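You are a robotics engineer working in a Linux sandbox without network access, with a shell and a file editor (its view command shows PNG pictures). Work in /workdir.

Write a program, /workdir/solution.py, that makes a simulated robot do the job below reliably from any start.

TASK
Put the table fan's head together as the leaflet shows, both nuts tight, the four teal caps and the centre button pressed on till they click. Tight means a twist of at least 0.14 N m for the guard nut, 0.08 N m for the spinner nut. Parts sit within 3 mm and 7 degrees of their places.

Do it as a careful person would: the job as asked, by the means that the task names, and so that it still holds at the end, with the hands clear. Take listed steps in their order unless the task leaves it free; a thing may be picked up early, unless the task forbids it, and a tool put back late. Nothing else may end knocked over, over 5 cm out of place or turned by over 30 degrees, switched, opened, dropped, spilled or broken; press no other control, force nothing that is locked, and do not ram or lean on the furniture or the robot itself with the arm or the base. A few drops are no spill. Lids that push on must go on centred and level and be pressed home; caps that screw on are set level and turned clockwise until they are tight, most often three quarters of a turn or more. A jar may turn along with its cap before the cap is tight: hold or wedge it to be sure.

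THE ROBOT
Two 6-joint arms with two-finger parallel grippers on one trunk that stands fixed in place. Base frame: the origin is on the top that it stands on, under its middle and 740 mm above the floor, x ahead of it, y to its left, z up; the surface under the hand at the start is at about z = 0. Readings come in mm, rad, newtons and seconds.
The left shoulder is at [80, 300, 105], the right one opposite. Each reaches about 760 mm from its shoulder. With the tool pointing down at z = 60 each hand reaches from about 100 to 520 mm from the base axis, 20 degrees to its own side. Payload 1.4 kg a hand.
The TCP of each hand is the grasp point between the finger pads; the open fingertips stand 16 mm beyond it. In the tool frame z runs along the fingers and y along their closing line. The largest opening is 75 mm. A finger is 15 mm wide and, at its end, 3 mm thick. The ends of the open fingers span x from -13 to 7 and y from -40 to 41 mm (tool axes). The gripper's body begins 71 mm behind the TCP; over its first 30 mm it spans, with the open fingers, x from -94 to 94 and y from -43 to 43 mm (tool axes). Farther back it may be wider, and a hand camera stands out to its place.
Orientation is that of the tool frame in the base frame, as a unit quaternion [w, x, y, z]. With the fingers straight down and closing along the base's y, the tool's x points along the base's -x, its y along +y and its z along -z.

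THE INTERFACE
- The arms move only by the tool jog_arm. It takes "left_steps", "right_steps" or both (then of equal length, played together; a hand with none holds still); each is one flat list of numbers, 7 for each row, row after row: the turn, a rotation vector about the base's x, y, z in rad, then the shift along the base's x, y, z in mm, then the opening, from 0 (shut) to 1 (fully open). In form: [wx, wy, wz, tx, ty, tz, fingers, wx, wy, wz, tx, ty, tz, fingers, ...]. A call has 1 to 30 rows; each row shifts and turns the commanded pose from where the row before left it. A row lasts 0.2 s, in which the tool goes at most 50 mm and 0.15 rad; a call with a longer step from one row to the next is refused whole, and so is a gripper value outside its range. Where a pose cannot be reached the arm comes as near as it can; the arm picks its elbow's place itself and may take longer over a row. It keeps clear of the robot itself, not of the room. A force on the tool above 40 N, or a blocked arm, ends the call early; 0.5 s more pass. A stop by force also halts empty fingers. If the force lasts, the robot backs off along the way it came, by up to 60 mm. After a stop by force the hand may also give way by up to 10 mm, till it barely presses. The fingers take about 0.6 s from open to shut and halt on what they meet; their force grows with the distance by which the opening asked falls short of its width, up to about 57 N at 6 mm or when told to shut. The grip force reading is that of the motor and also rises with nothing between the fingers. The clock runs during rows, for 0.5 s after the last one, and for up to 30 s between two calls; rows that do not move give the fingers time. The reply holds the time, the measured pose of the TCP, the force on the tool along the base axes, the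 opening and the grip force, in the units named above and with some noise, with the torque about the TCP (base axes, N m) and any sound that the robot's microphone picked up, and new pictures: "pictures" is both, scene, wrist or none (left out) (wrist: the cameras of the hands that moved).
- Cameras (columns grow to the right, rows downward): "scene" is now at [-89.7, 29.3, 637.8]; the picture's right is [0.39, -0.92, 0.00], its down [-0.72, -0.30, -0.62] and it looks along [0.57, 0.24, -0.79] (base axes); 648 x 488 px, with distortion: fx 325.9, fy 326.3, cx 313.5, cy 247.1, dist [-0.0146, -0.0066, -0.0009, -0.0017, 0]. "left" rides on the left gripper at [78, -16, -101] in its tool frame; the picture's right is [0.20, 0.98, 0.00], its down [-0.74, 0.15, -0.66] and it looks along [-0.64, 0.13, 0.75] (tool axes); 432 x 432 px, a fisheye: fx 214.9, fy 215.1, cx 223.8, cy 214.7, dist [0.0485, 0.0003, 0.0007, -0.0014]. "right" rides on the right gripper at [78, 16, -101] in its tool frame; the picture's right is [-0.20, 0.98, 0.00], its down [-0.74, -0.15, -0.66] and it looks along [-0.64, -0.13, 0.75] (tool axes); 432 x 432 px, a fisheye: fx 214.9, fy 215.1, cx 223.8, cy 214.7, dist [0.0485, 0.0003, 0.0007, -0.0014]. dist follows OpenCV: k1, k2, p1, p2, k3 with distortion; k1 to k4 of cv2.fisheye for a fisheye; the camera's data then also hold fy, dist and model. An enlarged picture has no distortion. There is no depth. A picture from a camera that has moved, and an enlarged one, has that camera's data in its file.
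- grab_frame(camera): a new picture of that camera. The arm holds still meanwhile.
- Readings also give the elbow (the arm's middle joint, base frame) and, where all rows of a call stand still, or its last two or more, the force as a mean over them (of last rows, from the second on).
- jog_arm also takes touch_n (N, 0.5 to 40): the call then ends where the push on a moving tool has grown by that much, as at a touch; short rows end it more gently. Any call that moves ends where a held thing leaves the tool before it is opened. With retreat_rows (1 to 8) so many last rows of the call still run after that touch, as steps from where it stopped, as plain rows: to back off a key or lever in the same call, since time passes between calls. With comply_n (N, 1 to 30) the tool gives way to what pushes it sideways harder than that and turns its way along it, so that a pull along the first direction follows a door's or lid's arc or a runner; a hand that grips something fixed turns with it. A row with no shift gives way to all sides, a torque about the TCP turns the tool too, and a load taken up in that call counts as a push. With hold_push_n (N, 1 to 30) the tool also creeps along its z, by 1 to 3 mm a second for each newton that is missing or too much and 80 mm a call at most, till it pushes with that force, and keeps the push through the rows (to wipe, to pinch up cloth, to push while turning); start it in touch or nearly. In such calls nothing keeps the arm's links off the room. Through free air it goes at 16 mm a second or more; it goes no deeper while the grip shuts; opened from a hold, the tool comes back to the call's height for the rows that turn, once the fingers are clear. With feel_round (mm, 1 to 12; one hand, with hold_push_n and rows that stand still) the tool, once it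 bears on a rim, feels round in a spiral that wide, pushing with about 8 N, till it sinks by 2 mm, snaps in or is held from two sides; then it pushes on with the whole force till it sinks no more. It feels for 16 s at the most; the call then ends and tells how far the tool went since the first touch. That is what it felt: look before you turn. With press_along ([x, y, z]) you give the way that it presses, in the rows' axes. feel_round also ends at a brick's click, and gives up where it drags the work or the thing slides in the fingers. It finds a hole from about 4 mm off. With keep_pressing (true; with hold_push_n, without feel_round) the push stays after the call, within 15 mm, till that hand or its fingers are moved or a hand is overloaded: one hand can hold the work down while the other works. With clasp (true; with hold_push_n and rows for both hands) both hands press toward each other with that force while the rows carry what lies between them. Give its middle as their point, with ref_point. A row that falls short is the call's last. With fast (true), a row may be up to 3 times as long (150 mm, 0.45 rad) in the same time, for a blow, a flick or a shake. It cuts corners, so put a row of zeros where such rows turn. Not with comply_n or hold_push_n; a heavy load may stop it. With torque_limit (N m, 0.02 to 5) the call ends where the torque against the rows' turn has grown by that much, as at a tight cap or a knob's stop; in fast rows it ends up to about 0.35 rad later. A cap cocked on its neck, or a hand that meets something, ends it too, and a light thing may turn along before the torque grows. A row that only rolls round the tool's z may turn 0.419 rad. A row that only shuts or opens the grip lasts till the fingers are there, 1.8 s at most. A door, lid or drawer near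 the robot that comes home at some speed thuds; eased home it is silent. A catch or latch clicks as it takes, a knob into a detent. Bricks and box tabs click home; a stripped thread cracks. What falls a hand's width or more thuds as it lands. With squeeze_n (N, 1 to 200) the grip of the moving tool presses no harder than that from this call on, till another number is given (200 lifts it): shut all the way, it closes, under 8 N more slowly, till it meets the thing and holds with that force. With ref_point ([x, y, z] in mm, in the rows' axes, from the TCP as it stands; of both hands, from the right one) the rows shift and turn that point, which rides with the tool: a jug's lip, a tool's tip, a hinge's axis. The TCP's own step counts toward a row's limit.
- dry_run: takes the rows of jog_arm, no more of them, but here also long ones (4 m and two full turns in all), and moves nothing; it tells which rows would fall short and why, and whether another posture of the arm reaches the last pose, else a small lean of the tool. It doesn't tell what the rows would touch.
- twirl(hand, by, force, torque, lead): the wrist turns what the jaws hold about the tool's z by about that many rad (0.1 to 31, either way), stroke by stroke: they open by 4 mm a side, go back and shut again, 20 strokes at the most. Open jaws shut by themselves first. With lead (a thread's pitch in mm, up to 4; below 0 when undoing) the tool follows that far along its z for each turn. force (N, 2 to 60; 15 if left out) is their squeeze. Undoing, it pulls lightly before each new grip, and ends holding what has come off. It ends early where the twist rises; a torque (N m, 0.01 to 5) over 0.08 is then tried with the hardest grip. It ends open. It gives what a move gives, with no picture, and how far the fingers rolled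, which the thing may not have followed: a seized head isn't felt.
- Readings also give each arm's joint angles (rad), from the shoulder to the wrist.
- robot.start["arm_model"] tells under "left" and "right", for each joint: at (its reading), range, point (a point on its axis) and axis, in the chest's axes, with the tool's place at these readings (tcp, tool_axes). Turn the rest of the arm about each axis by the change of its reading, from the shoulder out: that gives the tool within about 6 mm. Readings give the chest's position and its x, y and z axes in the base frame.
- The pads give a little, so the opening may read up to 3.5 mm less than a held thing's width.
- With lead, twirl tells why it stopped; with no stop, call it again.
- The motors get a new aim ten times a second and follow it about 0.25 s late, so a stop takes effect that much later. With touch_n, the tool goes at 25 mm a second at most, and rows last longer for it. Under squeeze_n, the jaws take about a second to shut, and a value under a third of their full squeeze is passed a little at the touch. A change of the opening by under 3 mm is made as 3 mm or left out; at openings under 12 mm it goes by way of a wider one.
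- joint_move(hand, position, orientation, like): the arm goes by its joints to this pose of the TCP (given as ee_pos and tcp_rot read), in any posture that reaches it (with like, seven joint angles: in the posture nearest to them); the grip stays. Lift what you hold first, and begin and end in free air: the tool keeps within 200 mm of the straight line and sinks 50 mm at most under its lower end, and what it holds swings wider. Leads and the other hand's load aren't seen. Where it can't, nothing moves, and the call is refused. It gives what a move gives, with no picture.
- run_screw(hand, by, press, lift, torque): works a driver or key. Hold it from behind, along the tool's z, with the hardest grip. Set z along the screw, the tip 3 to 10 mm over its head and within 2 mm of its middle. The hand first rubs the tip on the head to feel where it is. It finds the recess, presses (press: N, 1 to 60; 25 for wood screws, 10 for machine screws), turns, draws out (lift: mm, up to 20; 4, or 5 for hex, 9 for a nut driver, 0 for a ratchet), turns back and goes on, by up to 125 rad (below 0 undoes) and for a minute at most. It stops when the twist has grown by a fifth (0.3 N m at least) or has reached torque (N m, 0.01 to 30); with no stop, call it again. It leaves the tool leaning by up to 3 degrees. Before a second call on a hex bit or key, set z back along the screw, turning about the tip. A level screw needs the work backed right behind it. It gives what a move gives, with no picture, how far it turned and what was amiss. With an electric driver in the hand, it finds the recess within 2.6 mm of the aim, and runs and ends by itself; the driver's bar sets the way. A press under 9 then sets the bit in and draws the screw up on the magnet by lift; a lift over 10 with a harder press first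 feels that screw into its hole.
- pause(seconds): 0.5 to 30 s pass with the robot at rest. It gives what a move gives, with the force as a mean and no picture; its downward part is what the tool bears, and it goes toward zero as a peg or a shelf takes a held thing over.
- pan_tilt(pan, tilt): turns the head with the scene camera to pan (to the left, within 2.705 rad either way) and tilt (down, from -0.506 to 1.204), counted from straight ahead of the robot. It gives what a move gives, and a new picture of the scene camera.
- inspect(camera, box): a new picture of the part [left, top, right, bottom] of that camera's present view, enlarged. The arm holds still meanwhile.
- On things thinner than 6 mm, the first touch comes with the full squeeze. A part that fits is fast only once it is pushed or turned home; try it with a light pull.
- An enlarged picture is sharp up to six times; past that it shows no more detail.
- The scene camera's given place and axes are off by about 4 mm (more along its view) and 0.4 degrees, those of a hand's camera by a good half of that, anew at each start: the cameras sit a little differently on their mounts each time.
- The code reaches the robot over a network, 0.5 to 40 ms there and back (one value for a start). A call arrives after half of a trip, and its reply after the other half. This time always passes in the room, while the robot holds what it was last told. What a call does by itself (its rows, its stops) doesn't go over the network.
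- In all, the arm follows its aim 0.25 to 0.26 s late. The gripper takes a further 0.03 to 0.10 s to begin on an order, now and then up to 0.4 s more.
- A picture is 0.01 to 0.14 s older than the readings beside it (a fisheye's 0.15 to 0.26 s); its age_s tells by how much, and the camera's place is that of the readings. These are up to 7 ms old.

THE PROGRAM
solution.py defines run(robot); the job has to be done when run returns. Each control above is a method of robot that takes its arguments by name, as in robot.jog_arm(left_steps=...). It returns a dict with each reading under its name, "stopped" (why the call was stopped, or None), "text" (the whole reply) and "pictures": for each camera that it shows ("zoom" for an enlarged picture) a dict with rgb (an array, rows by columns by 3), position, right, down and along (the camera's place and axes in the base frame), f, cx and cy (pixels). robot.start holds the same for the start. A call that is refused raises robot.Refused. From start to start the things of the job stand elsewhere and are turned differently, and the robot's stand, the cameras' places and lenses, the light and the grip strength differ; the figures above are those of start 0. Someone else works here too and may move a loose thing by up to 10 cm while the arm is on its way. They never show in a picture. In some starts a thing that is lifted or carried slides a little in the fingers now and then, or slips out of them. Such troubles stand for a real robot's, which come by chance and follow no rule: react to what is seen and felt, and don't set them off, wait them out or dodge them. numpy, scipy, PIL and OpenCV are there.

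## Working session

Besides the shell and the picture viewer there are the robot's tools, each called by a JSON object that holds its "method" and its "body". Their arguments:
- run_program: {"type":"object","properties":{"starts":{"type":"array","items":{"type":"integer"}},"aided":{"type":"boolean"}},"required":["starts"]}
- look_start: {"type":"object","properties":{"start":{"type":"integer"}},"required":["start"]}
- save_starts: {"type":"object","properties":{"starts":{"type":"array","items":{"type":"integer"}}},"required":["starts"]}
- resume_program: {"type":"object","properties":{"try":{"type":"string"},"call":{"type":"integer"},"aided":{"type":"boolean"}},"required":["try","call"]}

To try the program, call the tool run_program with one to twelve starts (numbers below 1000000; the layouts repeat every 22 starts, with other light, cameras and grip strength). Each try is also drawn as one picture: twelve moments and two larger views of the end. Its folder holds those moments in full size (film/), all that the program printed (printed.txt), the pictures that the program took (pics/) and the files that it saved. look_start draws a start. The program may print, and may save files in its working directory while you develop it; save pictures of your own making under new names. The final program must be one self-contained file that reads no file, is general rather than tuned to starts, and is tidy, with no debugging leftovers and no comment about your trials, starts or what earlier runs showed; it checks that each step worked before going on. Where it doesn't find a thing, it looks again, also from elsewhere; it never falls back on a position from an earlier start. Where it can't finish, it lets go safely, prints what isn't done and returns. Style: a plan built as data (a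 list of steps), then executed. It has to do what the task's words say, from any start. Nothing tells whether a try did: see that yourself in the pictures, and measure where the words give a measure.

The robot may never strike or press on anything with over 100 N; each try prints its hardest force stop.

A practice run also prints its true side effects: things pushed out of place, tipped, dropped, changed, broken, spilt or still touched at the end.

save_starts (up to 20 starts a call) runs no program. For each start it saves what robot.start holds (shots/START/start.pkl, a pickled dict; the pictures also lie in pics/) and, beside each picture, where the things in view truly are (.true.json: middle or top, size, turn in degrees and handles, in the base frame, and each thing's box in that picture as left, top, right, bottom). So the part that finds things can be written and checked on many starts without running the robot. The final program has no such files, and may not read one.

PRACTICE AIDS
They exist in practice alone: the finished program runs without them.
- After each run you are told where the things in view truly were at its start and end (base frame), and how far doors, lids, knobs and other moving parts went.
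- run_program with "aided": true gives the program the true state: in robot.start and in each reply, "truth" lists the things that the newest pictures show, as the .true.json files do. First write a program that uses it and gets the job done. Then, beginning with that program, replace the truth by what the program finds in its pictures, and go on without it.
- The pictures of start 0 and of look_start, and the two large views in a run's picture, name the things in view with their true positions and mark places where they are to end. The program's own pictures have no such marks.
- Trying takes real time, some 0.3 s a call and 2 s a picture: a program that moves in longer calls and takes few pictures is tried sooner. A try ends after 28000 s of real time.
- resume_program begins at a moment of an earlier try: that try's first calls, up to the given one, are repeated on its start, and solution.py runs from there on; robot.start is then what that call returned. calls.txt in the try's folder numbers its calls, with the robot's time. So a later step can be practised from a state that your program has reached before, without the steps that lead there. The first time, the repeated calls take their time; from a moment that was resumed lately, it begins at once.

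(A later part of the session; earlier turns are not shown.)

View /workdir/pics/m.png

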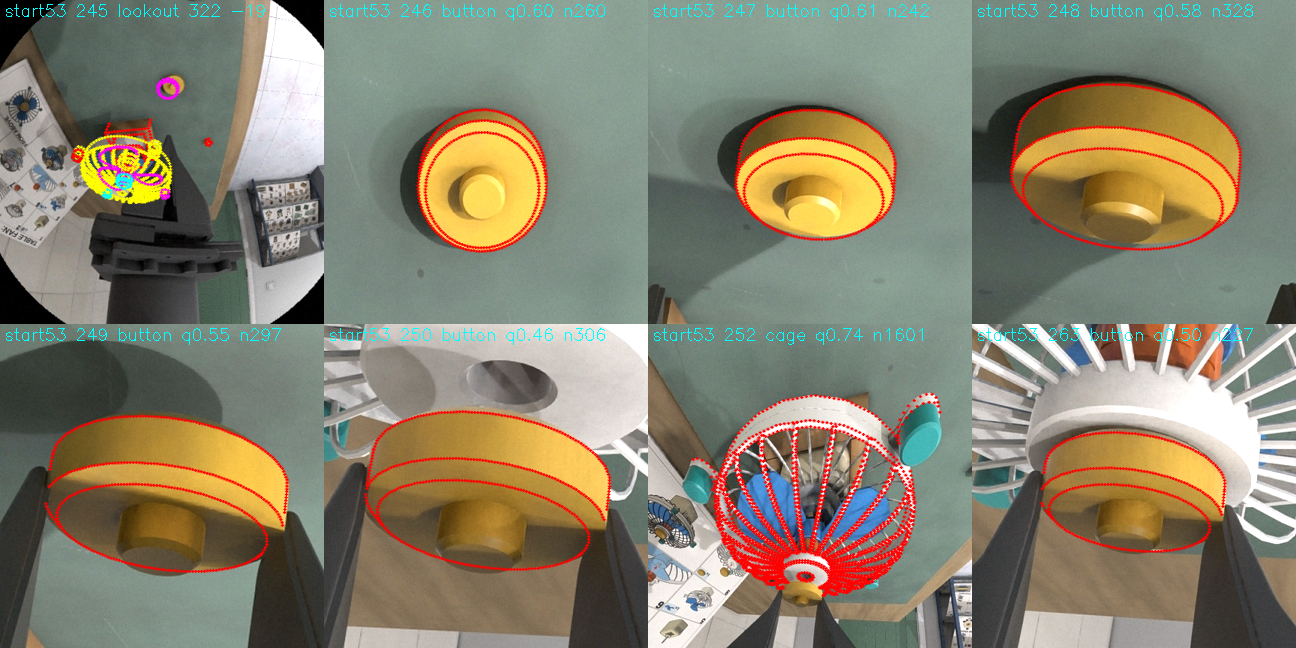

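```bash
cd /workdir/dev; ls; wc -l [a-n]_*.py; cat d_parts.py e_arm.py
```

```text
a_geom.py
b_mesh.py
base.py
c_view.py
cal1.py
cal2.py
cal3.py
d_parts.py
dv.py
e1.py
e2.py
e3.py
e4.py
e_arm.py
ed.py
f1.py
f2.py
f3.py
f4.py
f5.py
f6.py
f7.py
f8.py
f9.py
f_hand.py
full.py
g_room.py
g_spot.py
h_bench.py
h_find.py
i_grip.py
j_fit.py
kin.py
last.sh
lay.py
mk.sh
mont.py
n_plan.py
old032
old038
old046
old047
p1.py
p2.py
reach.py
reach2.py
t1.py
t10.py
t11.py
t12.py
t2.py
t3.py
t4.py
t5.py
t6.py
t7.py
t8.py
t9.py
tools.py
u1.py
u10.py
u2.py
u3.py
u4.py
u5.py
u6.py
u7.py
u8.py
u9.py
x1.py
x2.py
x3.py
x4.py
x5.py
x6.py
x_debug.py
    99 a_geom.py
    87 b_mesh.py
   236 c_view.py
   111 d_parts.py
   133 e_arm.py
   180 f_hand.py
   109 g_room.py
    98 g_spot.py
   183 h_bench.py
   152 h_find.py
   276 i_grip.py
   294 j_fit.py
    63 n_plan.py
  2021 total


# ---------------------------------------------------------------- the parts, each about the middle of its foot

WHITE, BLACK = (1, 1, 1), (-1, -1, -1)
PEG_SHOULDER, REAR_GUARD_FOOT, FRONT_GUARD_FOOT = 8.0, 62.0, 34.0
PIN_CIRCLE = 91.0
PIN_PLACES = [PIN_CIRCLE * heading((k + 0.5) * math.pi / 2) for k in range(4)]
BLADE = np.array([(14.1, -4.9, 3.0), (39.4, -17.5, 1.4), (54.2, -16.5, 2.4), (63.4, -6.4, 4.8), (66.1, 12.7, 8.5),
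                  (59.9, 29.9, 12.6), (48.7, 41.0, 15.5), (38.4, 41.7, 16.8), (29.4, 32.2, 15.8), (21.3, 17.8, 13.5),
                  (12.8, 8.6, 11.1)])
WIRES, WIRE = 28, np.array([(80, 10), (77.8, 18), (73.5, 23.3), (68, 27.2), (56, 31.6), (44, 33.1), (22, 33.8)])
BANDS = list(zip((22, 40, 52, 60, 66, 71, 75, 78), (40, 52, 60, 66, 71, 75, 78, 80)))


def dome(radius, hub, depth):
    """How far a guard's wires lie off its rim."""
    return depth * math.sqrt(1 - (max(radius - hub, 0) / (80 - hub)) ** 2)


def housing_mesh():
    body = square([(0, 0), (32, 0), (32, 59)], 11.7, 4) + square([(29.5, 62), (0, 62)], 11.5, 4)
    return Mesh(body, square([(12, 62), (12, 64.5), (0, 64.5)]), lathe([(10, 64.5), (10, 77), (0, 77)]),
                lathe([(3, 77), (3, 114), (2, 115), (0, 115)], 16), square([(44.5, 0), (44.5, 30), (32.3, 30), (32.3, 0)]))


def rim(foot, top):
    return lathe([(79, foot), (81, foot), (81, top), (79, top), (79, foot)], 32)


def posts(shoulder):
    return [lathe([(0, 31), (8, 31), (8, shoulder), (3, shoulder), (3, 47), (2, 48), (0, 48)], 16, at) for at in PIN_PLACES]


def hub(foot):
    return lathe([(r, foot + z) for r, z in ((6.2, 0), (22, 0), (22, 8), (21, 9), (7.2, 9), (6.2, 8), (6.2, 0))])


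def wires(foot, half=0.75):
    """The front guard's wires, as square bars."""
    along = np.gradient(WIRE, axis=0)
    across = half * along[:, ::-1] * [1, -1] / np.linalg.norm(along, axis=1, keepdims=True)
    bar = [[(r + out * dr, side * half, foot + z + out * dz) for out, side in ((1, -1), (1, 1), (-1, 1), (-1, -1))]
           for (r, z), (dr, dz) in zip(WIRE, across)]
    return [[carry(upright((0, 0, 0), (k + 0.5) * 2 * math.pi / WIRES), ring) for ring in bar] for k in range(WIRES)]


def rear_guard_mesh():
    plate = lathe([(27, 0), (27, 3)])
    hole = [np.c_[12.4 * ring[:, :2] / np.abs(ring[:, :2]).max(1, keepdims=True), ring[:, 2]] for ring in plate]
    return Mesh(rim(24, 34), [hole[0], *plate, hole[1], hole[0]], *posts(34), tone=WHITE)


def front_guard_mesh():
    eyes = [lathe([(3.4, 0), (8, 0), (8, 3), (3.4, 3), (3.4, 0)], 16, at) for at in PIN_PLACES]
    return Mesh(rim(0, 10), hub(33), *eyes, tone=WHITE)


def propeller_mesh():
    middle, thick = np.tile(BLADE.mean(0), (len(BLADE), 1)), 1.6 * UP
    blades = [[carry(upright((0, 0, 0), k * 120 * DEG), ring) for ring in (middle - thick, BLADE - thick, BLADE, middle)]
              for k in range(3)]
    return Mesh(lathe([(3.2, 0), (15, 0), (15, 19.2), (14.2, 20), (3.2, 20), (3.2, 0)]), *blades, tone=(-1, 0, 1))


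def finger_mesh(width):
    """Both fingers in the tool's frame, from sections (z, least and greatest x, inner and outer y)."""
    sections = [(-58, -95, 8.7, 2.9, 2.9), (-58, -95, 8.7, 2.9, 25), (-28, -40.6, 8.2, 1.4, 13.2), (-12.8, -27.5, 8, 0, 7.2),
                (15, -5.4, 7.5, 0, 2.8), (16, -4, 6.7, 0.1, 2.3), (16, 0, 0, 1, 1)]
    rings = np.array([[(x0, y0, z), (x1, y0, z), (x1, y1, z), (x0, y1, z)] for z, x0, x1, y0, y1 in sections]) + [0, width / 2, 0]
    return Mesh(rings, rings[:, ::-1] * [1, -1, 1], tone=BLACK)


class Kind:
    """A sort of part. Its bulk is a list of upright rings (x, y, inner and outer radius, foot, top); it looks alike
    again after a turn by period; a guard's wires run along wire (radius, height)."""

    def __init__(self, name, mesh, bulk, period=None, wire=()):
        self.name, self.mesh, self.bulk, self.period, self.wire = name, mesh, np.array(bulk, float), period, wire
        self.height = self.bulk[:, 5].max()
        self.radius = (np.hypot(*self.bulk[:, :2].T) + self.bulk[:, 3]).max()


HOUSING = Kind("housing", housing_mesh(),
               [(0, 0, 0, 45, 0, 30), *[(x, y, 0, 15, 0, 30) for x in (-33, 33) for y in (-33, 33)], (0, 0, 0, 41, 0, 62),
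                (0, 0, 0, 10, 0, 77), (0, 0, 0, 3, 0, 115)], 90 * DEG)
REAR_GUARD = Kind("rear guard", rear_guard_mesh(),
                  [(0, 0, 0, 27, 0, 3), *[(0, 0, inner, outer, 23 - dome(inner, 27, 22), 25 - dome(outer, 27, 22)) for inner, outer in BANDS],
                   (0, 0, 79, 81, 24, 34), *[(*at[:2], 0, 8, 30, 34) for at in PIN_PLACES],
                   *[(*at[:2], 0, 3, 34, 48) for at in PIN_PLACES]], 90 * DEG,
                  [(radius, 24 - dome(radius, 27, 22)) for radius in range(36, 77, 4)])
FRONT_GUARD = Kind("front guard", front_guard_mesh(),
                   [(0, 0, 0, 22, 33, 42), *[(0, 0, 0, outer, 0, 11 + dome((inner + outer) / 2, 22, 26)) for inner, outer in BANDS],
                    (0, 0, 0, 81, 0, 10), *[(*at[:2], 0, 8, 0, 3) for at in PIN_PLACES]], 90 * DEG,
                   [(radius, 10 + dome(radius, 22, 26)) for radius in range(32, 77, 4)])
CAGE = Kind("cage", Mesh(rim(24, 44), hub(67), *posts(37), *wires(FRONT_GUARD_FOOT), tone=WHITE),
            np.vstack([REAR_GUARD.bulk, FRONT_GUARD.bulk + np.array([0, 0, 0, 0, 1, 1]) * FRONT_GUARD_FOOT]), 90 * DEG)
PROPELLER = Kind("propeller", propeller_mesh(),
                 [(0, 0, 0, 15, 0, 20), *[(*carry(upright((0, 0, 0), k * 120 * DEG), (x, y, 0))[:2], 0, r, 0, top)
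                                         for k in range(3) for x, y, r, top in ((45, 25, 18, 17), (48, 0, 19, 10), (22, 5, 11, 13))]],
                 120 * DEG)
GUARD_NUT = Kind("guard nut", Mesh(lobed([(10.6, 0, 0), (19.1, 1.4, 0), (20, 1.4, 0.9), (20, 1.4, 11.1), (19.1, 1.4, 12), (10.6, 0, 12), (10.6, 0, 0)]),
                                   tone=(1, 0.3, 1)), [(0, 0, 10, 20, 0, 12)], 36 * DEG)
SPINNER_NUT = Kind("spinner nut", Mesh(lobed([(0, 0, 0), (13, 1, 0), (13, 1, 8.8), (12.4, 0, 8.81), (12.4, 0, 12.9), (8.4, 0, 17), (0, 0, 17)]),
                                       tone=(1, 0, -1)), [(0, 0, 0, 13, 0, 17)], 36 * DEG)
SPACER = Kind("spacer", Mesh(lathe([(3.3, 0), (7.5, 0), (7.5, 10), (4.1, 10), (3.3, 9.2), (3.3, 0)]), tone=BLACK), [(0, 0, 0, 7.5, 0, 10)])
CAP = Kind("cap", Mesh(lathe([(0, 0), (7.5, 0), (7.5, 13), (6.5, 14), (0, 14)]), tone=(-1, 0.5, 0.5)), [(0, 0, 0, 7.5, 0, 14)])
BUTTON = Kind("button", Mesh(lathe([(0, 0), (6, 0), (6, 5.4), (17, 5.4), (17, 12), (15, 14), (0, 14)], 32), tone=(1, 0.5, -1)),
              [(0, 0, 0, 17, 0, 14)])
STAND = Kind("ring stand", Mesh(lathe([(6.5, 0), (13, 0), (13, 8), (6.5, 8), (6.5, 0)]), tone=(1, 0.3, -0.5)), [(0, 0, 0, 13, 0, 8)])
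PEG = Kind("peg", Mesh(lathe([(0, 0), (6, 0), (6, 8), (0, 8)])), [(0, 0, 0, 6, 0, 8), (0, 0, 0, 3, 0, 16)])


# ---------------------------------------------------------------- the arm

class Arm:
    """The left arm's kinematics as read and as they truly are.

    fix holds what the readings miss: the joints' offsets, their sag under gravity, and the seats of the base and the hand.
    """

    SPREAD = np.r_[[0.05] * 6, [1e-6, 0.003, 0.003, 0.02, 0.02, 1e-6], 40, 40, 25, 0.02, 0.02, 0.15, [3] * 3, [0.008] * 3]
    LINK_MASSES = (0, 1.47, 0.98, 0.47, 0.4, 0.8)
    STIFFNESS = np.array([75, 75, 68, 9.6, 9.6, 9.6])
    ELBOW_STRETCHED, RESERVE = 0.3, np.array([0, 0, 0.25, 0, 0, 0])

    def __init__(self, start):
        model = start["arm_model"]["left"]
        chest = pose(start["chest position"], rotation_of(start["chest axes"]))
        self.moving = [k for k, (low, high) in enumerate(model["range"]) if high > low]
        self.home, self.limits = np.array(model["at"])[self.moving], np.array(model["range"])[self.moving]
        self.limits[2, 0] = self.ELBOW_STRETCHED
        self.pivots = carry(chest, np.array(model["point"])[self.moving])
        self.axes = np.array(model["axis"])[self.moving] @ chest[:3, :3].T
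        self.axes /= np.linalg.norm(self.axes, axis=1, keepdims=True)
        self.tool = chest @ pose(model["tcp"], rotation_of(model["tool_axes"]))
        self.twists = np.zeros((6, 4, 4))
        for twist, axis, pivot in zip(self.twists, self.axes, self.pivots):
            twist[:3, :3], twist[:3, 3] = skew(axis), np.cross(pivot, axis)
        self.twists_twice = self.twists @ self.twists
        p = self.pivots
        self.mass_centres = np.array([p[0], (p[1] + p[2]) / 2, (p[2] + p[3]) / 2, (p[3] + p[4]) / 2,
                                      p[5] + 20 * self.axes[5], p[5] - 45 * self.axes[5]])
        self.fix, self.base_seat, self.hand_seat, self.sightings = np.zeros(24), np.eye(4), np.eye(4), []

    def links(self, joints):
        """How each link has moved from its home, and the joints' axes and pivots."""
        angle = (joints - self.home)[:, None, None]
        links = np.eye(4) + np.sin(angle) * self.twists + (1 - np.cos(angle)) * self.twists_twice
        for k in range(1, 6):
            links[k] = links[k - 1] @ links[k]
        turns = links[:, :3, :3]
        return links, (turns @ self.axes[..., None])[..., 0], (turns @ self.pivots[..., None])[..., 0] + links[:, :3, 3]

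    def read_pose(self, joints):
        return self.links(joints)[0][5] @ self.tool

    def loads(self, joints):
        """The torque of gravity about each joint, in N m."""
        links, axes, pivots = self.links(joints)
        centres = (links[:, :3, :3] @ self.mass_centres[..., None])[..., 0] + links[:, :3, 3]
        weights = 9.81e-3 * np.array(self.LINK_MASSES)
        levers = np.cumsum((weights[:, None] * centres)[::-1], 0)[::-1] - np.cumsum(weights[::-1])[::-1, None] * pivots
        return axes[:, 1] * levers[:, 0] - axes[:, 0] * levers[:, 1]

    def bend(self, joints):
        return self.fix[:6] + self.fix[6:12] * self.loads(joints)

    def true_pose(self, joints, read=None):
        """Where the tool truly is; read is its pose reading, which is finer than the joints' own."""
        bent = self.read_pose(joints + self.bend(joints))
        if read is not None:
            bent = bent @ inverse(self.read_pose(joints)) @ read
        return self.base_seat @ bent @ self.hand_seat

    def nearest(self, goal, joints):
        """The joint readings near the given ones that truly put the tool nearest to the goal, and how far off it stays."""
        aim = inverse(self.base_seat) @ goal @ inverse(self.hand_seat)
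        low, high = self.limits.T
        bend, lever = self.bend(joints), np.array([1, 1, 1, 200, 200, 200])
        for attempt in range(30):
            links, axes, pivots = self.links(joints + bend)
            here = links[5] @ self.tool
            miss = gap(aim, here) * lever
            if miss @ miss < 4e-4:
                break
            slope = np.c_[np.cross(axes, here[:3, 3] - pivots), axes] * lever
            pull = slope @ miss
            slope[(joints <= low) & (pull < 0) | (joints >= high) & (pull > 0)] = 0
            step = np.linalg.solve(slope @ slope.T + (1 + 0.02 * miss @ miss) * np.eye(6), slope @ miss)
            joints, before = np.clip(joints + step * min(1, 0.5 / max(np.abs(step).max(), 1e-9)), low, high), joints
            if attempt > 3 and np.abs(joints - before).max() < 1e-4 * math.sqrt(miss @ miss):
                break
        return joints + bend - self.bend(joints), math.sqrt(miss @ miss)

    def solve(self, goal, joints, margin=0.0):
        """The joint readings near the given ones that truly put the tool at the goal, with the margin to spare, or None."""
        joints, off = self.nearest(goal, joints)
        return joints if off < 0.1 and self.room(joints) >= margin else None

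    def strain(self, joints, point, force):
        """How far the joints' aims must lie beyond them for the tool to push with the force (N) at its point."""
        links, axes, pivots = self.links(joints)
        return np.cross(axes, (carry(links[5] @ self.tool, point) - pivots) / 1000) @ force / self.STIFFNESS

    def room(self, joints):
        return min((joints - self.limits[:, 0] - self.RESERVE).min(), (self.limits[:, 1] - joints).min())

    def bearing(self, point):
        return math.atan2(point[1] - self.pivots[0, 1], point[0] - self.pivots[0, 0])

    def learn(self, joints, read, fit, known, axes=range(6)):
        """Refines fix by the sighting of a thing whose pose is known in the given ones of its six axes."""
        axes = list(axes)
        spread = np.linalg.inv(fit.information + np.diag([1e-3] * 3 + [10.0] * 3)) + np.diag([0.5] * 3 + [0.002] * 3) ** 2
        weight = np.linalg.inv(np.linalg.cholesky(spread[np.ix_(axes, axes)])) @ np.eye(6)[axes]
        self.sightings.append((joints, read, inverse(self.true_pose(joints, read)) @ fit.at, known, weight))
        for _ in range(3):
            normal, pull = np.diag(self.SPREAD ** -2.0), -self.fix / self.SPREAD ** 2
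            for joints, read, seen, known, weight in self.sightings:
                tool = self.true_pose(joints, read)
                thing = tool @ seen
                _, axes, pivots = self.links(joints + self.bend(joints))
                axes, pivots = axes @ self.base_seat[:3, :3].T, carry(self.base_seat, pivots)
                by_joint = np.c_[np.cross(axes, thing[:3, 3] - pivots), axes].T
                by_base = seat_slope(np.eye(3), thing[:3, 3] - self.base_seat[:3, 3])
                by_hand = seat_slope(tool[:3, :3], thing[:3, 3] - tool[:3, 3])
                slope = weight @ np.c_[by_joint, by_joint * self.loads(joints), by_base, by_hand]
                miss = weight @ gap(known, thing)
                trust = 1 / (1 + miss @ miss / 25) if len(self.sightings) > 6 else 1.0
                normal, pull = normal + trust * slope.T @ slope, pull + trust * slope.T @ miss
            self.fix = self.fix + np.linalg.solve(normal, pull)
            self.base_seat, self.hand_seat = nudged(np.eye(4), self.fix[12:18]), nudged(np.eye(4), self.fix[18:])

    def anchor(self):
        """Moves the true frame so that the arm's base stands in it as it is read; gives that move."""
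        move = inverse(upright(self.base_seat[:3, 3] * [1, 1, 0], yaw_of(self.base_seat)))
        self.base_seat = move @ self.base_seat
        return move


def seat_slope(axes, lever):
    """How a pose at the end of the lever follows small shifts and turns along the axes."""
    return np.block([[axes, -skew(lever) @ axes], [np.zeros((3, 3)), axes]])
```

```bash
cd /workdir/dev; cat i_grip.py
```

```text
# ---------------------------------------------------------------- taking parts and putting them down

HELD = (1.5, 1.5, 1.5, 0.04, 0.04, 0.04)
SLID = (5, 5, 5, 0.2, 0.2, 0.2)
LEANS = np.array([0, 8, 16, 22, 26, 30, 33, 37, 41, 45, 47, 49, 52, 55, 56.3, 57.5, 59, 61]) * DEG


class Grip:
    """Where the fingertips take a part (one of the points, in its frame), how wide it is there, and the best and the
    greatest lean at which it can be fitted.

    The fingers open by so much beyond that width to take the part, and to let go of it.
    """

    def __init__(self, points, width, lean, squeeze, spare=(14.0, 14.0), most=90):
        self.points, self.width, self.squeeze = np.array(points, float), width, squeeze
        self.lean, self.most = lean * DEG, most * DEG
        self.opening, self.parting = width + np.array(spare)


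GRIPS = {
    REAR_GUARD: Grip([at + 36.7 * UP for at in PIN_PLACES], 6, 41, 200, (22, 22)),
    GUARD_NUT: Grip([(0, 0, 3.5)], 39, 30, 30),
    SPACER: Grip([(0, 0, 3)], 15, 30, 25),
    PROPELLER: Grip([(0, 0, 13), (0, 0, 15), (0, 0, 17)], 30, 33, 40),
    SPINNER_NUT: Grip([(0, 0, 3)], 25, 37, 30),
    FRONT_GUARD: Grip([(0, 0, 37.5)], 44, 33, 40),
    CAP: Grip([(0, 0, 9.4)], 15, 33, 25, (11, 6), 49),
    BUTTON: Grip([(0, 0, 7.5)], 34, 33, 25),
}


class Seat:
    """Where a part belongs on its host.

    On its way down the part passes gates (height over the seat, how closely it must be lined up there) with the push (N);
    it lies by itself at the height rest. turns are the angles at which it fits, if not at all; swing is how the hand
    had best be turned there.
    """

    def __init__(self, host, place, gates, rest=0.0, push=2.0, turns=(), swing=0.0):
        self.host, self.local, self.gates, self.rest, self.push = host, pose(place), gates, rest, push
        self.turns, self.swing, self.rise = np.array(turns) * DEG, swing * DEG, gates[0][0] + 8
        self.keyed, self.part, self.failures = bool(turns), None, 0

    @property
    def at(self):
        return self.host.at @ self.local

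    def receive(self, part, height=0.0, angle=0.0):
        """From now on the part counts as sitting here, that high and turned by about the angle."""
        part.host, part.local = self.host, self.local @ upright(height * UP, angle - self.keyed * wrap(angle, 90 * DEG))


def spot_seat(at, turns=()):
    """A seat on the bare board."""
    return Seat(Part(None, at), (0, 0, 0), [(6, 2.0)], turns=turns)


class Handler(Finder):
    """Takes parts and carries them."""

    def merit(self, tool, rise, points, rings, least=3.0, best_swing=0.0, margin=0.03):
        """How well the tool can stand here and rise; None if it cannot."""
        merit = 0.0
        for height in (rise, 0):
            joints = self.arm.solve(shifted(tool, height * UP), self.arm.home, margin)
            if joints is None:
                return None
            merit += np.interp(self.arm.room(joints), (-0.25, 0.03, 0.25), (-12, 0, 3))
        there, rings = carry(tool, points), rings[rings[:, 5] > carry(tool, TIP)[2] - 1]
        low = there[np.linalg.norm(there - carry(tool, TIP), axis=1) > 60, 2].min() - BOARD
        room = min(low, *(clearance(there + height * UP, rings, 12) for height in (0, 15, 30, 50, 75)))
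        swing = wrap(stance_of(tool)[0] - self.arm.bearing(tool[:3, 3]))
        return merit + room - (4.5 if best_swing else 1.5) * abs(swing - best_swing) if room > least else None

    def set_ways(self, part, in_hand, seat):
        """The tool's poses that put a part on its seat, the best first, each with its merit; one in the hand needs less to spare."""
        turns, ease = seat.turns, float(self.held is part)
        if not seat.keyed:
            turns = self.arm.bearing(seat.at[:3, 3]) - stance_of(seat.at @ inverse(in_hand))[0] + np.arange(-75, 76, 7.5) * DEG
        rings = rings_of(self.others(part))
        points, rings = self.bulk.points(GRIPS[part.kind].parting), rings[rings[:, 5] > seat.at[2, 3] + 2]
        ways = []
        for tool in (seat.at @ upright((0, 0, 0), angle) @ inverse(in_hand) for angle in turns):
            merit = self.merit(shifted(tool, seat.rest * UP), seat.rise - seat.rest, points, rings, -1.8 - 2 * ease, seat.swing, -0.1 - 0.1 * ease)
            view = clearance(np.linspace(carry(tool, TIP), (tool @ self.hand.mount)[:3, 3], 30)[4:], rings, 4.0)
            if merit is not None and view > -4.5 - 3 * ease:
                ways.append((merit + 1.5 * (view - 4), tool))
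        return best_first(ways)

    def grips(self, part, rings, leans=LEANS):
        """The tool's poses that take a part, the best first, each with its merit."""
        grip, ways = GRIPS[part.kind], []
        points = self.bulk.points(grip.opening)
        for point, higher in zip(carry(part.at, grip.points), grip.points[:, 2] - grip.points[0, 2]):
            if part.tipped:
                azimuths = math.atan2(part.at[1, 2], part.at[0, 2]) + np.array([0, math.pi])
            else:
                azimuths = self.arm.bearing(point) + np.arange(-75, 76, 15) * DEG
            for tool in (gripping(point, azimuth, lean) for azimuth in azimuths for lean in leans):
                merit = self.merit(tool, 8, points, rings, margin=-0.17)
                if merit is not None:
                    lean = stance_of(inverse(part.at) @ tool)[1]
                    ways.append((merit - (0.3 * abs(lean - grip.lean) + 3 * max(0, lean - grip.most)) / DEG - 1.5 * higher, tool))
        return best_first(ways)

    def ways_to_take(self, part, seat):
        """The tool's poses that take the part so that it can be put on the seat, the best first, each with its merit."""
        ways, onward = [], {}
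        for merit, tool in self.grips(part, rings_of(self.others(part))):
            in_part = inverse(part.at) @ tool
            key = len(onward) if seat.keyed else (round(stance_of(in_part)[1] / DEG), round(carry(in_part, TIP)[2]))
            if key not in onward:
                onward[key] = self.set_ways(part, inverse(in_part), seat)
            ways += [(merit + further, tool) for further, _ in onward[key][:1]]
        return best_first(ways)

    def way_to_take(self, part, seat):
        """The best of those ways that the robot agrees to, or None."""
        for merit, tool in self.ways_to_take(part, seat)[:30]:
            low = self.arm.nearest(tool, self.arm.home)[0]
            high = self.raised(tool, low, 100)
            if high is not None and self.allowed([self.hand.here(), high, low]):
                say('way', part.kind.name, f'merit {merit:.1f}', np.array(stance_of(tool)) / DEG, f'elbow {low[2]:.2f} z {carry(tool, TIP)[2] - part.place[2]:.1f}')
                return tool
        return None

    def reach_for(self, part, tool):
        """Lowers the open fingers round the part by sight; tells whether it was where the tool's pose takes it."""
        hand, planned = self.hand, part.at
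        point, stance = carry(inverse(part.at) @ tool, TIP), stance_of(tool)
        hand.opening = GRIPS[part.kind].opening
        self.travel(self.arm.true_pose(self.raised(tool, self.arm.nearest(tool, self.arm.home)[0], carry(tool, TIP)[2] + 32)))
        for reach, rise in ((12, 15), (4, 0)):
            if not self.sight_lying(part, reach):
                self.rise(20)
                self.search(part)
                return False
            goal = gripping(carry(part.at, point) + rise * UP, *stance)
            if np.linalg.norm(carry(part.at, point) - carry(planned, point)) > 8 or self.arm.nearest(goal, hand.joints)[1] > 0.1 + rise / 5:
                return False
            hand.settle(goal, *((2.0, 3.0) if rise else (0.7, 1.0)))
        return True

    def take(self, part, seat):
        """Takes the part and lifts it; where no grip suits the seat, the part is first put in a handier place."""
        hand, grip = self.hand, GRIPS[part.kind]
        for _ in range(6):
            tool = self.way_to_take(part, seat)
            if tool is None and seat.host.kind is None:
                break
            if tool is None:
                self.move_aside(part, seat)
            elif self.reach_for(part, tool):
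                state(self, ' down')
                hand.set_fingers(0, squeeze_n=grip.squeeze)
                state(self, ' shut')
                if abs(hand.width - grip.width + 1) > 3:
                    hand.set_fingers(grip.opening)
                    self.rise(22)
                    continue
                self.came_from = part.at
                if part.kind is SPACER and part.place[2] > BOARD + PEG_SHOULDER / 2 and not self.all_of(PEG):
                    self.parts.append(Part(PEG, pose(np.r_[part.place[:2], BOARD])))
                self.held, self.in_hand = part, inverse(hand.at) @ part.at
                self.check_grip()
                hand.glide(shifted(hand.at, 15 * UP), 6.0)
                self.check_hold()
                return
        raise Trouble(f"no way to take the {part.kind.name}")

    def has_hold(self):
        return self.held is not None and self.hand.width > 0.55 * GRIPS[self.held.kind].width - 1.5

    def check_grip(self):
        if not self.has_hold():
            raise Trouble(f"the {self.held.kind.name} is not between the fingers")

    def check_hold(self):
        """Finds how the held part sits in the fingers; gives the picture in which that showed."""
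        part, hand = self.held, self.hand
        self.check_grip()
        part.at = hand.at @ self.in_hand
        fit, view = self.sight(part, 3, HELD)
        if fit.quality < LOOKS[part.kind].trusted:
            guesses = [hand.at @ pose(TIP, turn([0, angle * DEG, 0])) @ pose(-TIP) @ self.in_hand for angle in (0, -7, 7, -15, 15, -25, 25)]
            fit, view = max((fit, view), self.sight(part, 10, SLID, guesses), key=lambda found: found[0].quality)
        say(' held', f'{fit.quality:.2f}', gap(fit.at, part.at) * K6, hand.width)
        if fit.quality > 0.3:
            part.at, self.in_hand = fit.at, inverse(hand.at) @ fit.at
        return view

    def bring(self, seat):
        """Carries the held part to above its seat; gives the angle at which it is to go on."""
        for _, tool in self.set_ways(self.held, self.in_hand, seat)[:5]:
            above = shifted(tool, seat.rise * UP)
            if self.allowed([self.hand.here(), self.arm.nearest(above, self.arm.home)[0], self.arm.nearest(tool, self.arm.home)[0]]):
                say('bring', np.array(stance_of(tool)) / DEG, self.arm.nearest(tool, self.arm.home)[0])
                self.travel(above)
                return yaw_of(inverse(seat.at) @ tool @ self.in_hand)
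        raise Trouble(f"no way to set the {self.held.kind.name}")

    def release(self):
        """Opens the fingers and lifts them off."""
        part, hand = self.held, self.hand
        part.at, self.held = hand.at @ self.in_hand, None
        hand.set_fingers(GRIPS[part.kind].parting)
        state(self, ' open')
        self.rise(22)

    def is_handy(self, part, others):
        """Whether the part can be taken well from where it lies, even with the guards on."""
        cage = Part(CAGE, pose(REAR_GUARD_FOOT * UP), self.housing)
        if np.linalg.norm((part.place - cage.place)[:2]) < CAGE.radius + part.kind.radius + 3:
            return False
        ways = self.grips(part, rings_of(others + [cage]), LEANS[4:10])
        return bool(ways) and ways[0][0] > 7

    def suits(self, part, spot, seat):
        """Whether the part can be put on the spot, and taken from there well, also for the seat if one is given."""
        if not (self.set_ways(part, self.in_hand, spot) if self.held is part else self.ways_to_take(part, spot)):
            return False
        lying, part.at = part.at, spot.at
        handy = part.kind.radius > 60 or self.is_handy(part, self.others(part)) and (seat is None or self.ways_to_take(part, seat))
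        part.at = lying
        return bool(handy)

    def free_spot(self, part, seat):
        """A seat on the bare board that suits the part: for a big one, the place that it came from."""
        radius, others = part.kind.radius, self.others(part)
        if radius > 60 and self.held is part:
            return spot_seat(upright(np.r_[self.came_from[:2, 3], BOARD], yaw_of(self.came_from)), (0,))
        bare = band_mean(self.bare.astype(np.float32), 0, min(radius, 40) + 12) > 0.97
        distance = np.linalg.norm(GRID - self.arm.pivots[0, :2], axis=-1)
        places = GRID[bare & (distance > 270) & (distance < 600)][::7]
        room = np.min([np.linalg.norm(places - other.place[:2], axis=1) - radius - (115 if other is self.housing else other.kind.radius)
                       for other in others], 0)
        cost = np.linalg.norm(places - (self.came_from if self.held is part else part.at)[:2, 3], axis=1) - 6 * np.minimum(room, 32)
        tried = []
        for place in places[room > 12][np.argsort(cost[room > 12])]:
            if len(tried) < 25 and all(np.linalg.norm(place - before) > 25 + 2 * len(tried) for before in tried):
                tried.append(place)
                if self.suits(part, spot := spot_seat(pose(np.r_[place, BOARD])), seat):
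                    return spot
        raise Trouble(f"no room on the board for the {part.kind.name}")

    def put_down(self, seat):
        """Stands the held part on a spot of the board."""
        part, hand = self.held, self.hand
        angle = self.bring(seat)
        self.check_hold()
        tool = seat.at @ upright((0, 0, 0), angle) @ inverse(self.in_hand)
        hand.settle(shifted(tool, 4 * UP), 2.0, 1.5)
        tool[:2, 3] = hand.at[:2, 3]
        hand.follow([tool, tool], 3.0, [0, 0.7])
        state(self, ' put')
        self.release()
        if not self.sight_lying(part, 8):
            self.search(part)

    def move_aside(self, part, seat=None):
        spot = self.free_spot(part, seat)
        say('aside', part.kind.name, part.place, spot.at[:3, 3])
        if self.held is not part:
            self.take(part, spot)
        self.put_down(spot)

    def clear_the_way(self):
        """Moves those parts aside that the guards would put out of reach."""
        for part in list(self.parts):
            near = np.linalg.norm((part.place - self.housing.place)[:2]) < 160
            if near and part.kind in (GUARD_NUT, SPINNER_NUT, SPACER, CAP, BUTTON) and not self.is_handy(part, [self.housing]):
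                self.move_aside(part)
```

```bash
cd /workdir/dev; cat g_room.py h_bench.py
```

```text
# ---------------------------------------------------------------- room for the hand

BOARD = 11.0
TIP = np.array([7.5, 0.0, 16.0])
OWN_SIDE = -60.0
OTHER_SIDE = np.array([(x, OWN_SIDE - 130, 0, 130, 0, 300) for x in range(380, 800, 50)], float)


class Part:
    """A thing and where it was last seen; once it sits on a host, it goes along with that."""

    def __init__(self, kind, local, host=None):
        self.kind, self.local, self.host = kind, local, host

    @property
    def at(self):
        return self.host.at @ self.local if self.host else self.local

    @at.setter
    def at(self, there):
        self.local, self.host = there, None

    @property
    def tipped(self):
        return tilt_of(self.at) > 10 * DEG

    @property
    def place(self):
        return self.at[:3, 3]

    @property
    def screen(self):
        return self.kind.mesh, self.at

    @property
    def ball(self):
        return carry(self.at, UP * self.kind.height / 2), math.hypot(self.kind.radius, self.kind.height / 2)

    def rings(self):
        rings = self.kind.bulk.copy()
        feet = carry(self.at, rings[:, [0, 1, 4]])
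        rings[:, 5] += feet[:, 2] - rings[:, 4]
        rings[:, [0, 1, 4]] = feet
        return rings


def rings_of(parts):
    return np.vstack([part.rings() for part in parts] + [OTHER_SIDE])


def clearance(points, rings, enough=30.0):
    """The least distance from the points to the rings, up to enough; it is below 0 inside them."""
    low, high = points.min(0) - enough, points.max(0) + enough
    rings = rings[(rings[:, :2] + rings[:, 3:4] > low[:2]).all(1) & (rings[:, :2] - rings[:, 3:4] < high[:2]).all(1) & (rings[:, 5] > low[2])]
    points = points[points[:, 2] < rings[:, 5].max(initial=-1e3) + enough]
    if not len(points):
        return enough
    off = np.hypot(points[:, :1] - rings[:, 0], points[:, 1:2] - rings[:, 1])
    beside = np.maximum(np.where(rings[:, 2] > 0, rings[:, 2], -1e3) - off, off - rings[:, 3])
    above = np.maximum(rings[:, 4] - points[:, 2:], points[:, 2:] - rings[:, 5])
    return min(enough, np.where((beside > 0) & (above > 0), np.hypot(beside, above), np.maximum(beside, above)).min())


def strewn(corners, pitch):
    """Points over a quad, at most pitch apart."""
    a, b, c, d = corners
    u, v = (np.linspace(0, 1, 2 + int(max(np.linalg.norm(p), np.linalg.norm(q)) / pitch))
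            for p, q in ((b - a, c - d), (d - a, c - b)))
    u, v = (grid.reshape(-1, 1) for grid in np.meshgrid(u, v))
    return (a * (1 - u) + b * u) * (1 - v) + (d * (1 - u) + c * u) * v


def skin(mesh, pitch):
    points = np.vstack([strewn(corners, pitch) for corners in mesh.points[mesh.quads]])
    return points[np.unique(np.rint(points * 2 / pitch), axis=0, return_index=True)[1]]


def block(low, high):
    (x0, y0, z0), (x1, y1, z1) = low, high
    outline = np.array([(x0, y0), (x1, y0), (x1, y1), (x0, y1)], float)
    middle = np.tile(outline.mean(0), (4, 1))
    return [np.c_[ring, np.full(4, z)] for ring, z in ((middle, z0), (outline, z0), (outline, z1), (middle, z1))]


class HandBulk:
    """Points over the hand, in the tool's frame."""

    def __init__(self):
        camera = [carry(pose((84, -18, -110), turn([0, -42 * DEG, 0])), ring) for ring in block((-13, -14, -13), (13, 14, 13))]
        body = Mesh(block((-95, -45, -95), (10, 45, -62)), lathe([(30, -150), (30, -95)], 12, (-44, 0)),
                    lathe([(0, -215), (45, -215), (45, -150)], 12, (-44, 0)), block((-16, -22, -128), (70, 4, -108)), camera)
        self.body, self.fingers = skin(body, 14.0), skin(finger_mesh(0.02), 7.0)

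    def points(self, opening):
        return np.vstack([self.body, self.fingers + np.sign(self.fingers[:, 1:2]) * [0, opening / 2, 0]])


def gripping(point, azimuth, lean):
    """The tool's pose with the lowest corners of its fingertips to both sides of the point."""
    axes = leaning(azimuth, lean)
    return pose(point - axes @ TIP, axes)


def stance_of(tool):
    """The azimuth and the lean of a tool."""
    azimuth = math.atan2(-tool[0, 1], tool[1, 1])
    return azimuth, math.atan2(tool[:3, 2] @ heading(azimuth), -tool[2, 2])


# ---------------------------------------------------------------- looking and moving among the parts

FREE = 12.0
RESTING = (6, 6, 1.5, 0.01, 0.01, 0.3)
TIPPED = (8, 8, 5, 0.2, 0.2, 0.3)


class Bench:
    """The hand among the parts."""

    def __init__(self, robot):
        self.robot, self.hand, self.bulk = robot, Hand(robot), HandBulk()
        self.arm, self.parts, self.housing = self.hand.arm, [], None
        self.held, self.in_hand, self.came_from = None, None, None

    def others(self, *left_out):
        return [part for part in self.parts if part is not self.held and part not in left_out]

    def moving_points(self):
        points = self.bulk.points(max(self.hand.opening, self.hand.width))
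        if self.held:
            points = np.vstack([points, carry(self.in_hand, skin(self.held.kind.mesh, 9.0))])
        return points

    def room_along(self, path, points, rings):
        """The least clearance of the tool's points, from the rings and the board, on a path of joint readings."""
        least = 30.0
        for start, end in zip(path, path[1:]):
            count = 1 + int(np.abs(end - start) @ [50, 50, 35, 20, 15, 10])
            for k in range(count + 1):
                there = carry(self.arm.true_pose(start + (end - start) * k / count), points)
                least = min(least, clearance(there, rings), there[:, 2].min() - BOARD)
        return least

    def allowed(self, path):
        """Whether the robot agrees to the path of joint readings."""
        shares = np.arange(0, 1, 1 / np.clip(28 // len(path), 1, 4))
        stops = [start + (end - start) * share for start, end in zip(path, path[1:]) for share in shares] + [path[-1]] * 2
        poses = [self.arm.read_pose(joints) for joints in stops]
        try:
            text = self.robot.dry_run(left_steps=self.hand.flat([gap(b, a) for a, b in zip(poses, poses[1:])]))["text"]
        except self.robot.Refused:
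            return False
        return "fall short" not in text

    def raised(self, tool, joints, height):
        """Joint readings with the fingertips at least that high, leaning more or drawn back where need be."""
        tip, (azimuth, lean) = carry(tool, TIP), stance_of(tool)
        if tip[2] >= height:
            return joints
        for more, back in ((0, 0), (5, 0), (10, 0), (15, 10), (10, 30), (20, 30), (10, 60), (25, 60), (15, 100)):
            point = np.r_[tip[:2], height] - back * heading(self.arm.bearing(tip))
            found = self.arm.solve(gripping(point, azimuth, lean + more * DEG), joints, 0.02)
            if found is not None:
                return found
        return None

    def rise(self, by):
        """Lifts the empty fingers straight up."""
        hand = self.hand
        path = [self.raised(hand.at, hand.joints, hand.tip[2] + by * share) for share in (0.5, 1.0)]
        hand.drive([joints for joints in path if joints is not None], 10.0, after=0)

    def arches(self, ends, points, rings, wanted):
        """Paths up, across and down between the ends, each with how far it falls short of the wanted clearance."""
        for height in (0, 60, 90, 120, 150, 175, 200, 230):
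            up, down = (self.raised(self.arm.true_pose(joints), joints, height) for joints in ends)
            if up is not None and down is not None:
                legs = zip(([ends[0], up], [up, down], [down, ends[1]]), (wanted[0], FREE, wanted[1]))
                yield max((least - self.room_along(leg, points, rings)) / max(1.5, least - 3) for leg, least in legs), [ends[0], up, down, ends[1]]

    def detours(self, ends, points, rings, wanted):
        """Paths between the ends, found by random steps from both; once in the open, they stay there."""
        trees, dice = [[([joints], least)] for joints, least in zip(ends, wanted)], np.random.default_rng(0)
        for count in range(1200):
            tree, other = trees[count % 2], trees[1 - count % 2]
            path, least = max((tree[k] for k in dice.integers(len(tree), size=2)), key=lambda branch: branch[1])
            tool, step = self.arm.true_pose(path[-1]), dice.normal([0, 0, 1, 0, 0]) * dice.choice([0.4, 1.0]) * [30, 30, 25, 0.3, 0.1]
            azimuth, lean = stance_of(tool) + step[3:]
            joints = self.arm.solve(gripping(carry(tool, TIP) + step[:3], azimuth, np.clip(lean, 0, 65 * DEG)), path[-1], 0.02)
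            if joints is not None and self.room_along([path[-1], joints], points, rings) >= least:
                path, least = path + [joints], np.clip(self.room_along([joints, joints], points, rings) - 1, least, FREE)
                tree.append((path, least))
                rest, also = other[dice.integers(len(other))]
                if min(least, also) == FREE and self.room_along([joints, rest[-1]], points, rings) >= FREE:
                    yield self.shortened((path + rest[::-1])[::1 - 2 * (count % 2)], points, rings)

    def shortened(self, path, points, rings):
        """The path without those corners that can be cut freely."""
        short = path[:1]
        for corner, beyond in zip(path[1:], path[2:]):
            if self.room_along([short[-1], beyond], points, rings) < FREE:
                short.append(corner)
        return short + path[-1:]

    def travel(self, goal):
        """Takes the hand to the goal over, or else round, whatever stands between."""
        ends = [self.hand.here(), self.arm.solve(goal, self.arm.home, -0.2)]
        if ends[1] is None:
            raise Trouble("a pose is out of reach")
        points, rings = self.moving_points(), rings_of(self.others())
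        rooms = [self.room_along([joints, joints], points, rings) for joints in ends]
        wanted = [min(FREE, room - 0.2 * abs(room) - 0.3) for room in (rooms[0], max(rooms[1], -2.0))]

        def paths():
            arches = []
            for lack, path in self.arches(ends, points, rings, wanted):
                arches.append((-lack, path))
                if lack <= 0:
                    yield path
            say('detour', [round(float(way[0]), 2) for way in arches])
            yield from itertools.islice(self.detours(ends, points, rings, wanted), 5)
            say('tight travel')
            yield from (path for merit, path in best_first(arches) if -1 < merit < 0)

        path = next(filter(self.allowed, paths()), None)
        if path is None:
            raise Trouble("no free way for the hand")
        self.hand.trim(0.5)
        self.hand.drive(path[1:], 12.0 if len(path) > 4 else 22.0 if self.held else 35.0, after=0)
        self.hand.rest()
        self.hand.trim(0.4)

    def screens(self, part):
        """The fingers and the parts that may hide some of this one from the camera."""
        eye, found = (self.hand.at @ self.hand.mount)[:3, 3], [self.hand.fingers()]
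        middle, size = part.ball
        for other in self.parts:
            centre, radius = other.ball
            share = np.clip((centre - eye) @ (middle - eye) / np.sum((middle - eye) ** 2), 0, 1)
            if other is not part and np.linalg.norm(eye + share * (middle - eye) - centre) < radius + share * size:
                found.append(other.screen)
        return found

    def sight(self, part, reach, sigma, guesses=None, level=False, view=None):
        """Fits the part, from the guessed poses, to an enlarged picture of where it is expected."""
        mesh = part.kind.mesh
        view = view or self.hand.zoom(carry(part.at, mesh.points), reach + 2)
        if view is None:
            return Fit(part.at, np.zeros((6, 6)), 0.0, 0), None
        screens = self.screens(part)
        fit = locate(view, mesh, guesses or [part.at], reach, sigma, screens, level)
        if part.kind.wire and part.host is None:
            fit = by_wires(view, part.kind, fit, sigma, screens)
        show(view, [(mesh, fit.at)], part.kind.name, fit, screens)
        return fit, view

    def sight_lying(self, part, reach):
        """Finds a loose part within reach of where it is thought to lie; tells whether it did."""
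        kind, look = part.kind, LOOKS[part.kind]
        standing = not part.tipped and part.place[2] < BOARD + 20
        if not standing:
            fit, _ = self.sight(part, reach, TIPPED)
        else:
            eye, middle = (self.hand.at @ self.hand.mount)[:3, 3], part.ball[0]
            moves = [(middle - eye) * (BOARD + foot - part.place[2]) / (middle - eye)[2] for foot in look.feet]
            guesses = [at for move in moves for at in turned(shifted(part.at, move), kind, 12)]
            fit, view = self.sight(part, reach, RESTING, guesses, level=True)
            if kind.period and view:
                fit, _ = self.sight(part, 1, RESTING, turned(fit.at, kind, 3), level=True, view=view)
        say(' lying', kind.name, f'{fit.quality:.2f}', fit.count, fit.at[:3, 3], gap(fit.at, part.at) * K6)
        if fit.quality < look.trusted or fit.count < 25:
            return False
        part.at = upright(fit.at[:3, 3], yaw_of(fit.at)) if standing else fit.at
        return True


def best_first(ways):
    """Those pairs of a merit and a way that have a merit, sorted by it."""
    return sorted((way for way in ways if way[0] is not None), key=lambda way: -way[0])


def turned(at, kind, step):
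    """The pose at all turns that look different, so close that the part's rim goes about step mm from one to the next."""
    count = math.ceil(kind.period * kind.radius / step) if kind.period else 1
    return [at @ upright((0, 0, 0), wrap(k / count, 1) * (kind.period or 0)) for k in range(count)]


def deepened(at, eye, shares):
    """The pose at several distances along the line of sight."""
    return [shifted(at, (at[:3, 3] - eye) * share) for share in shares]
```

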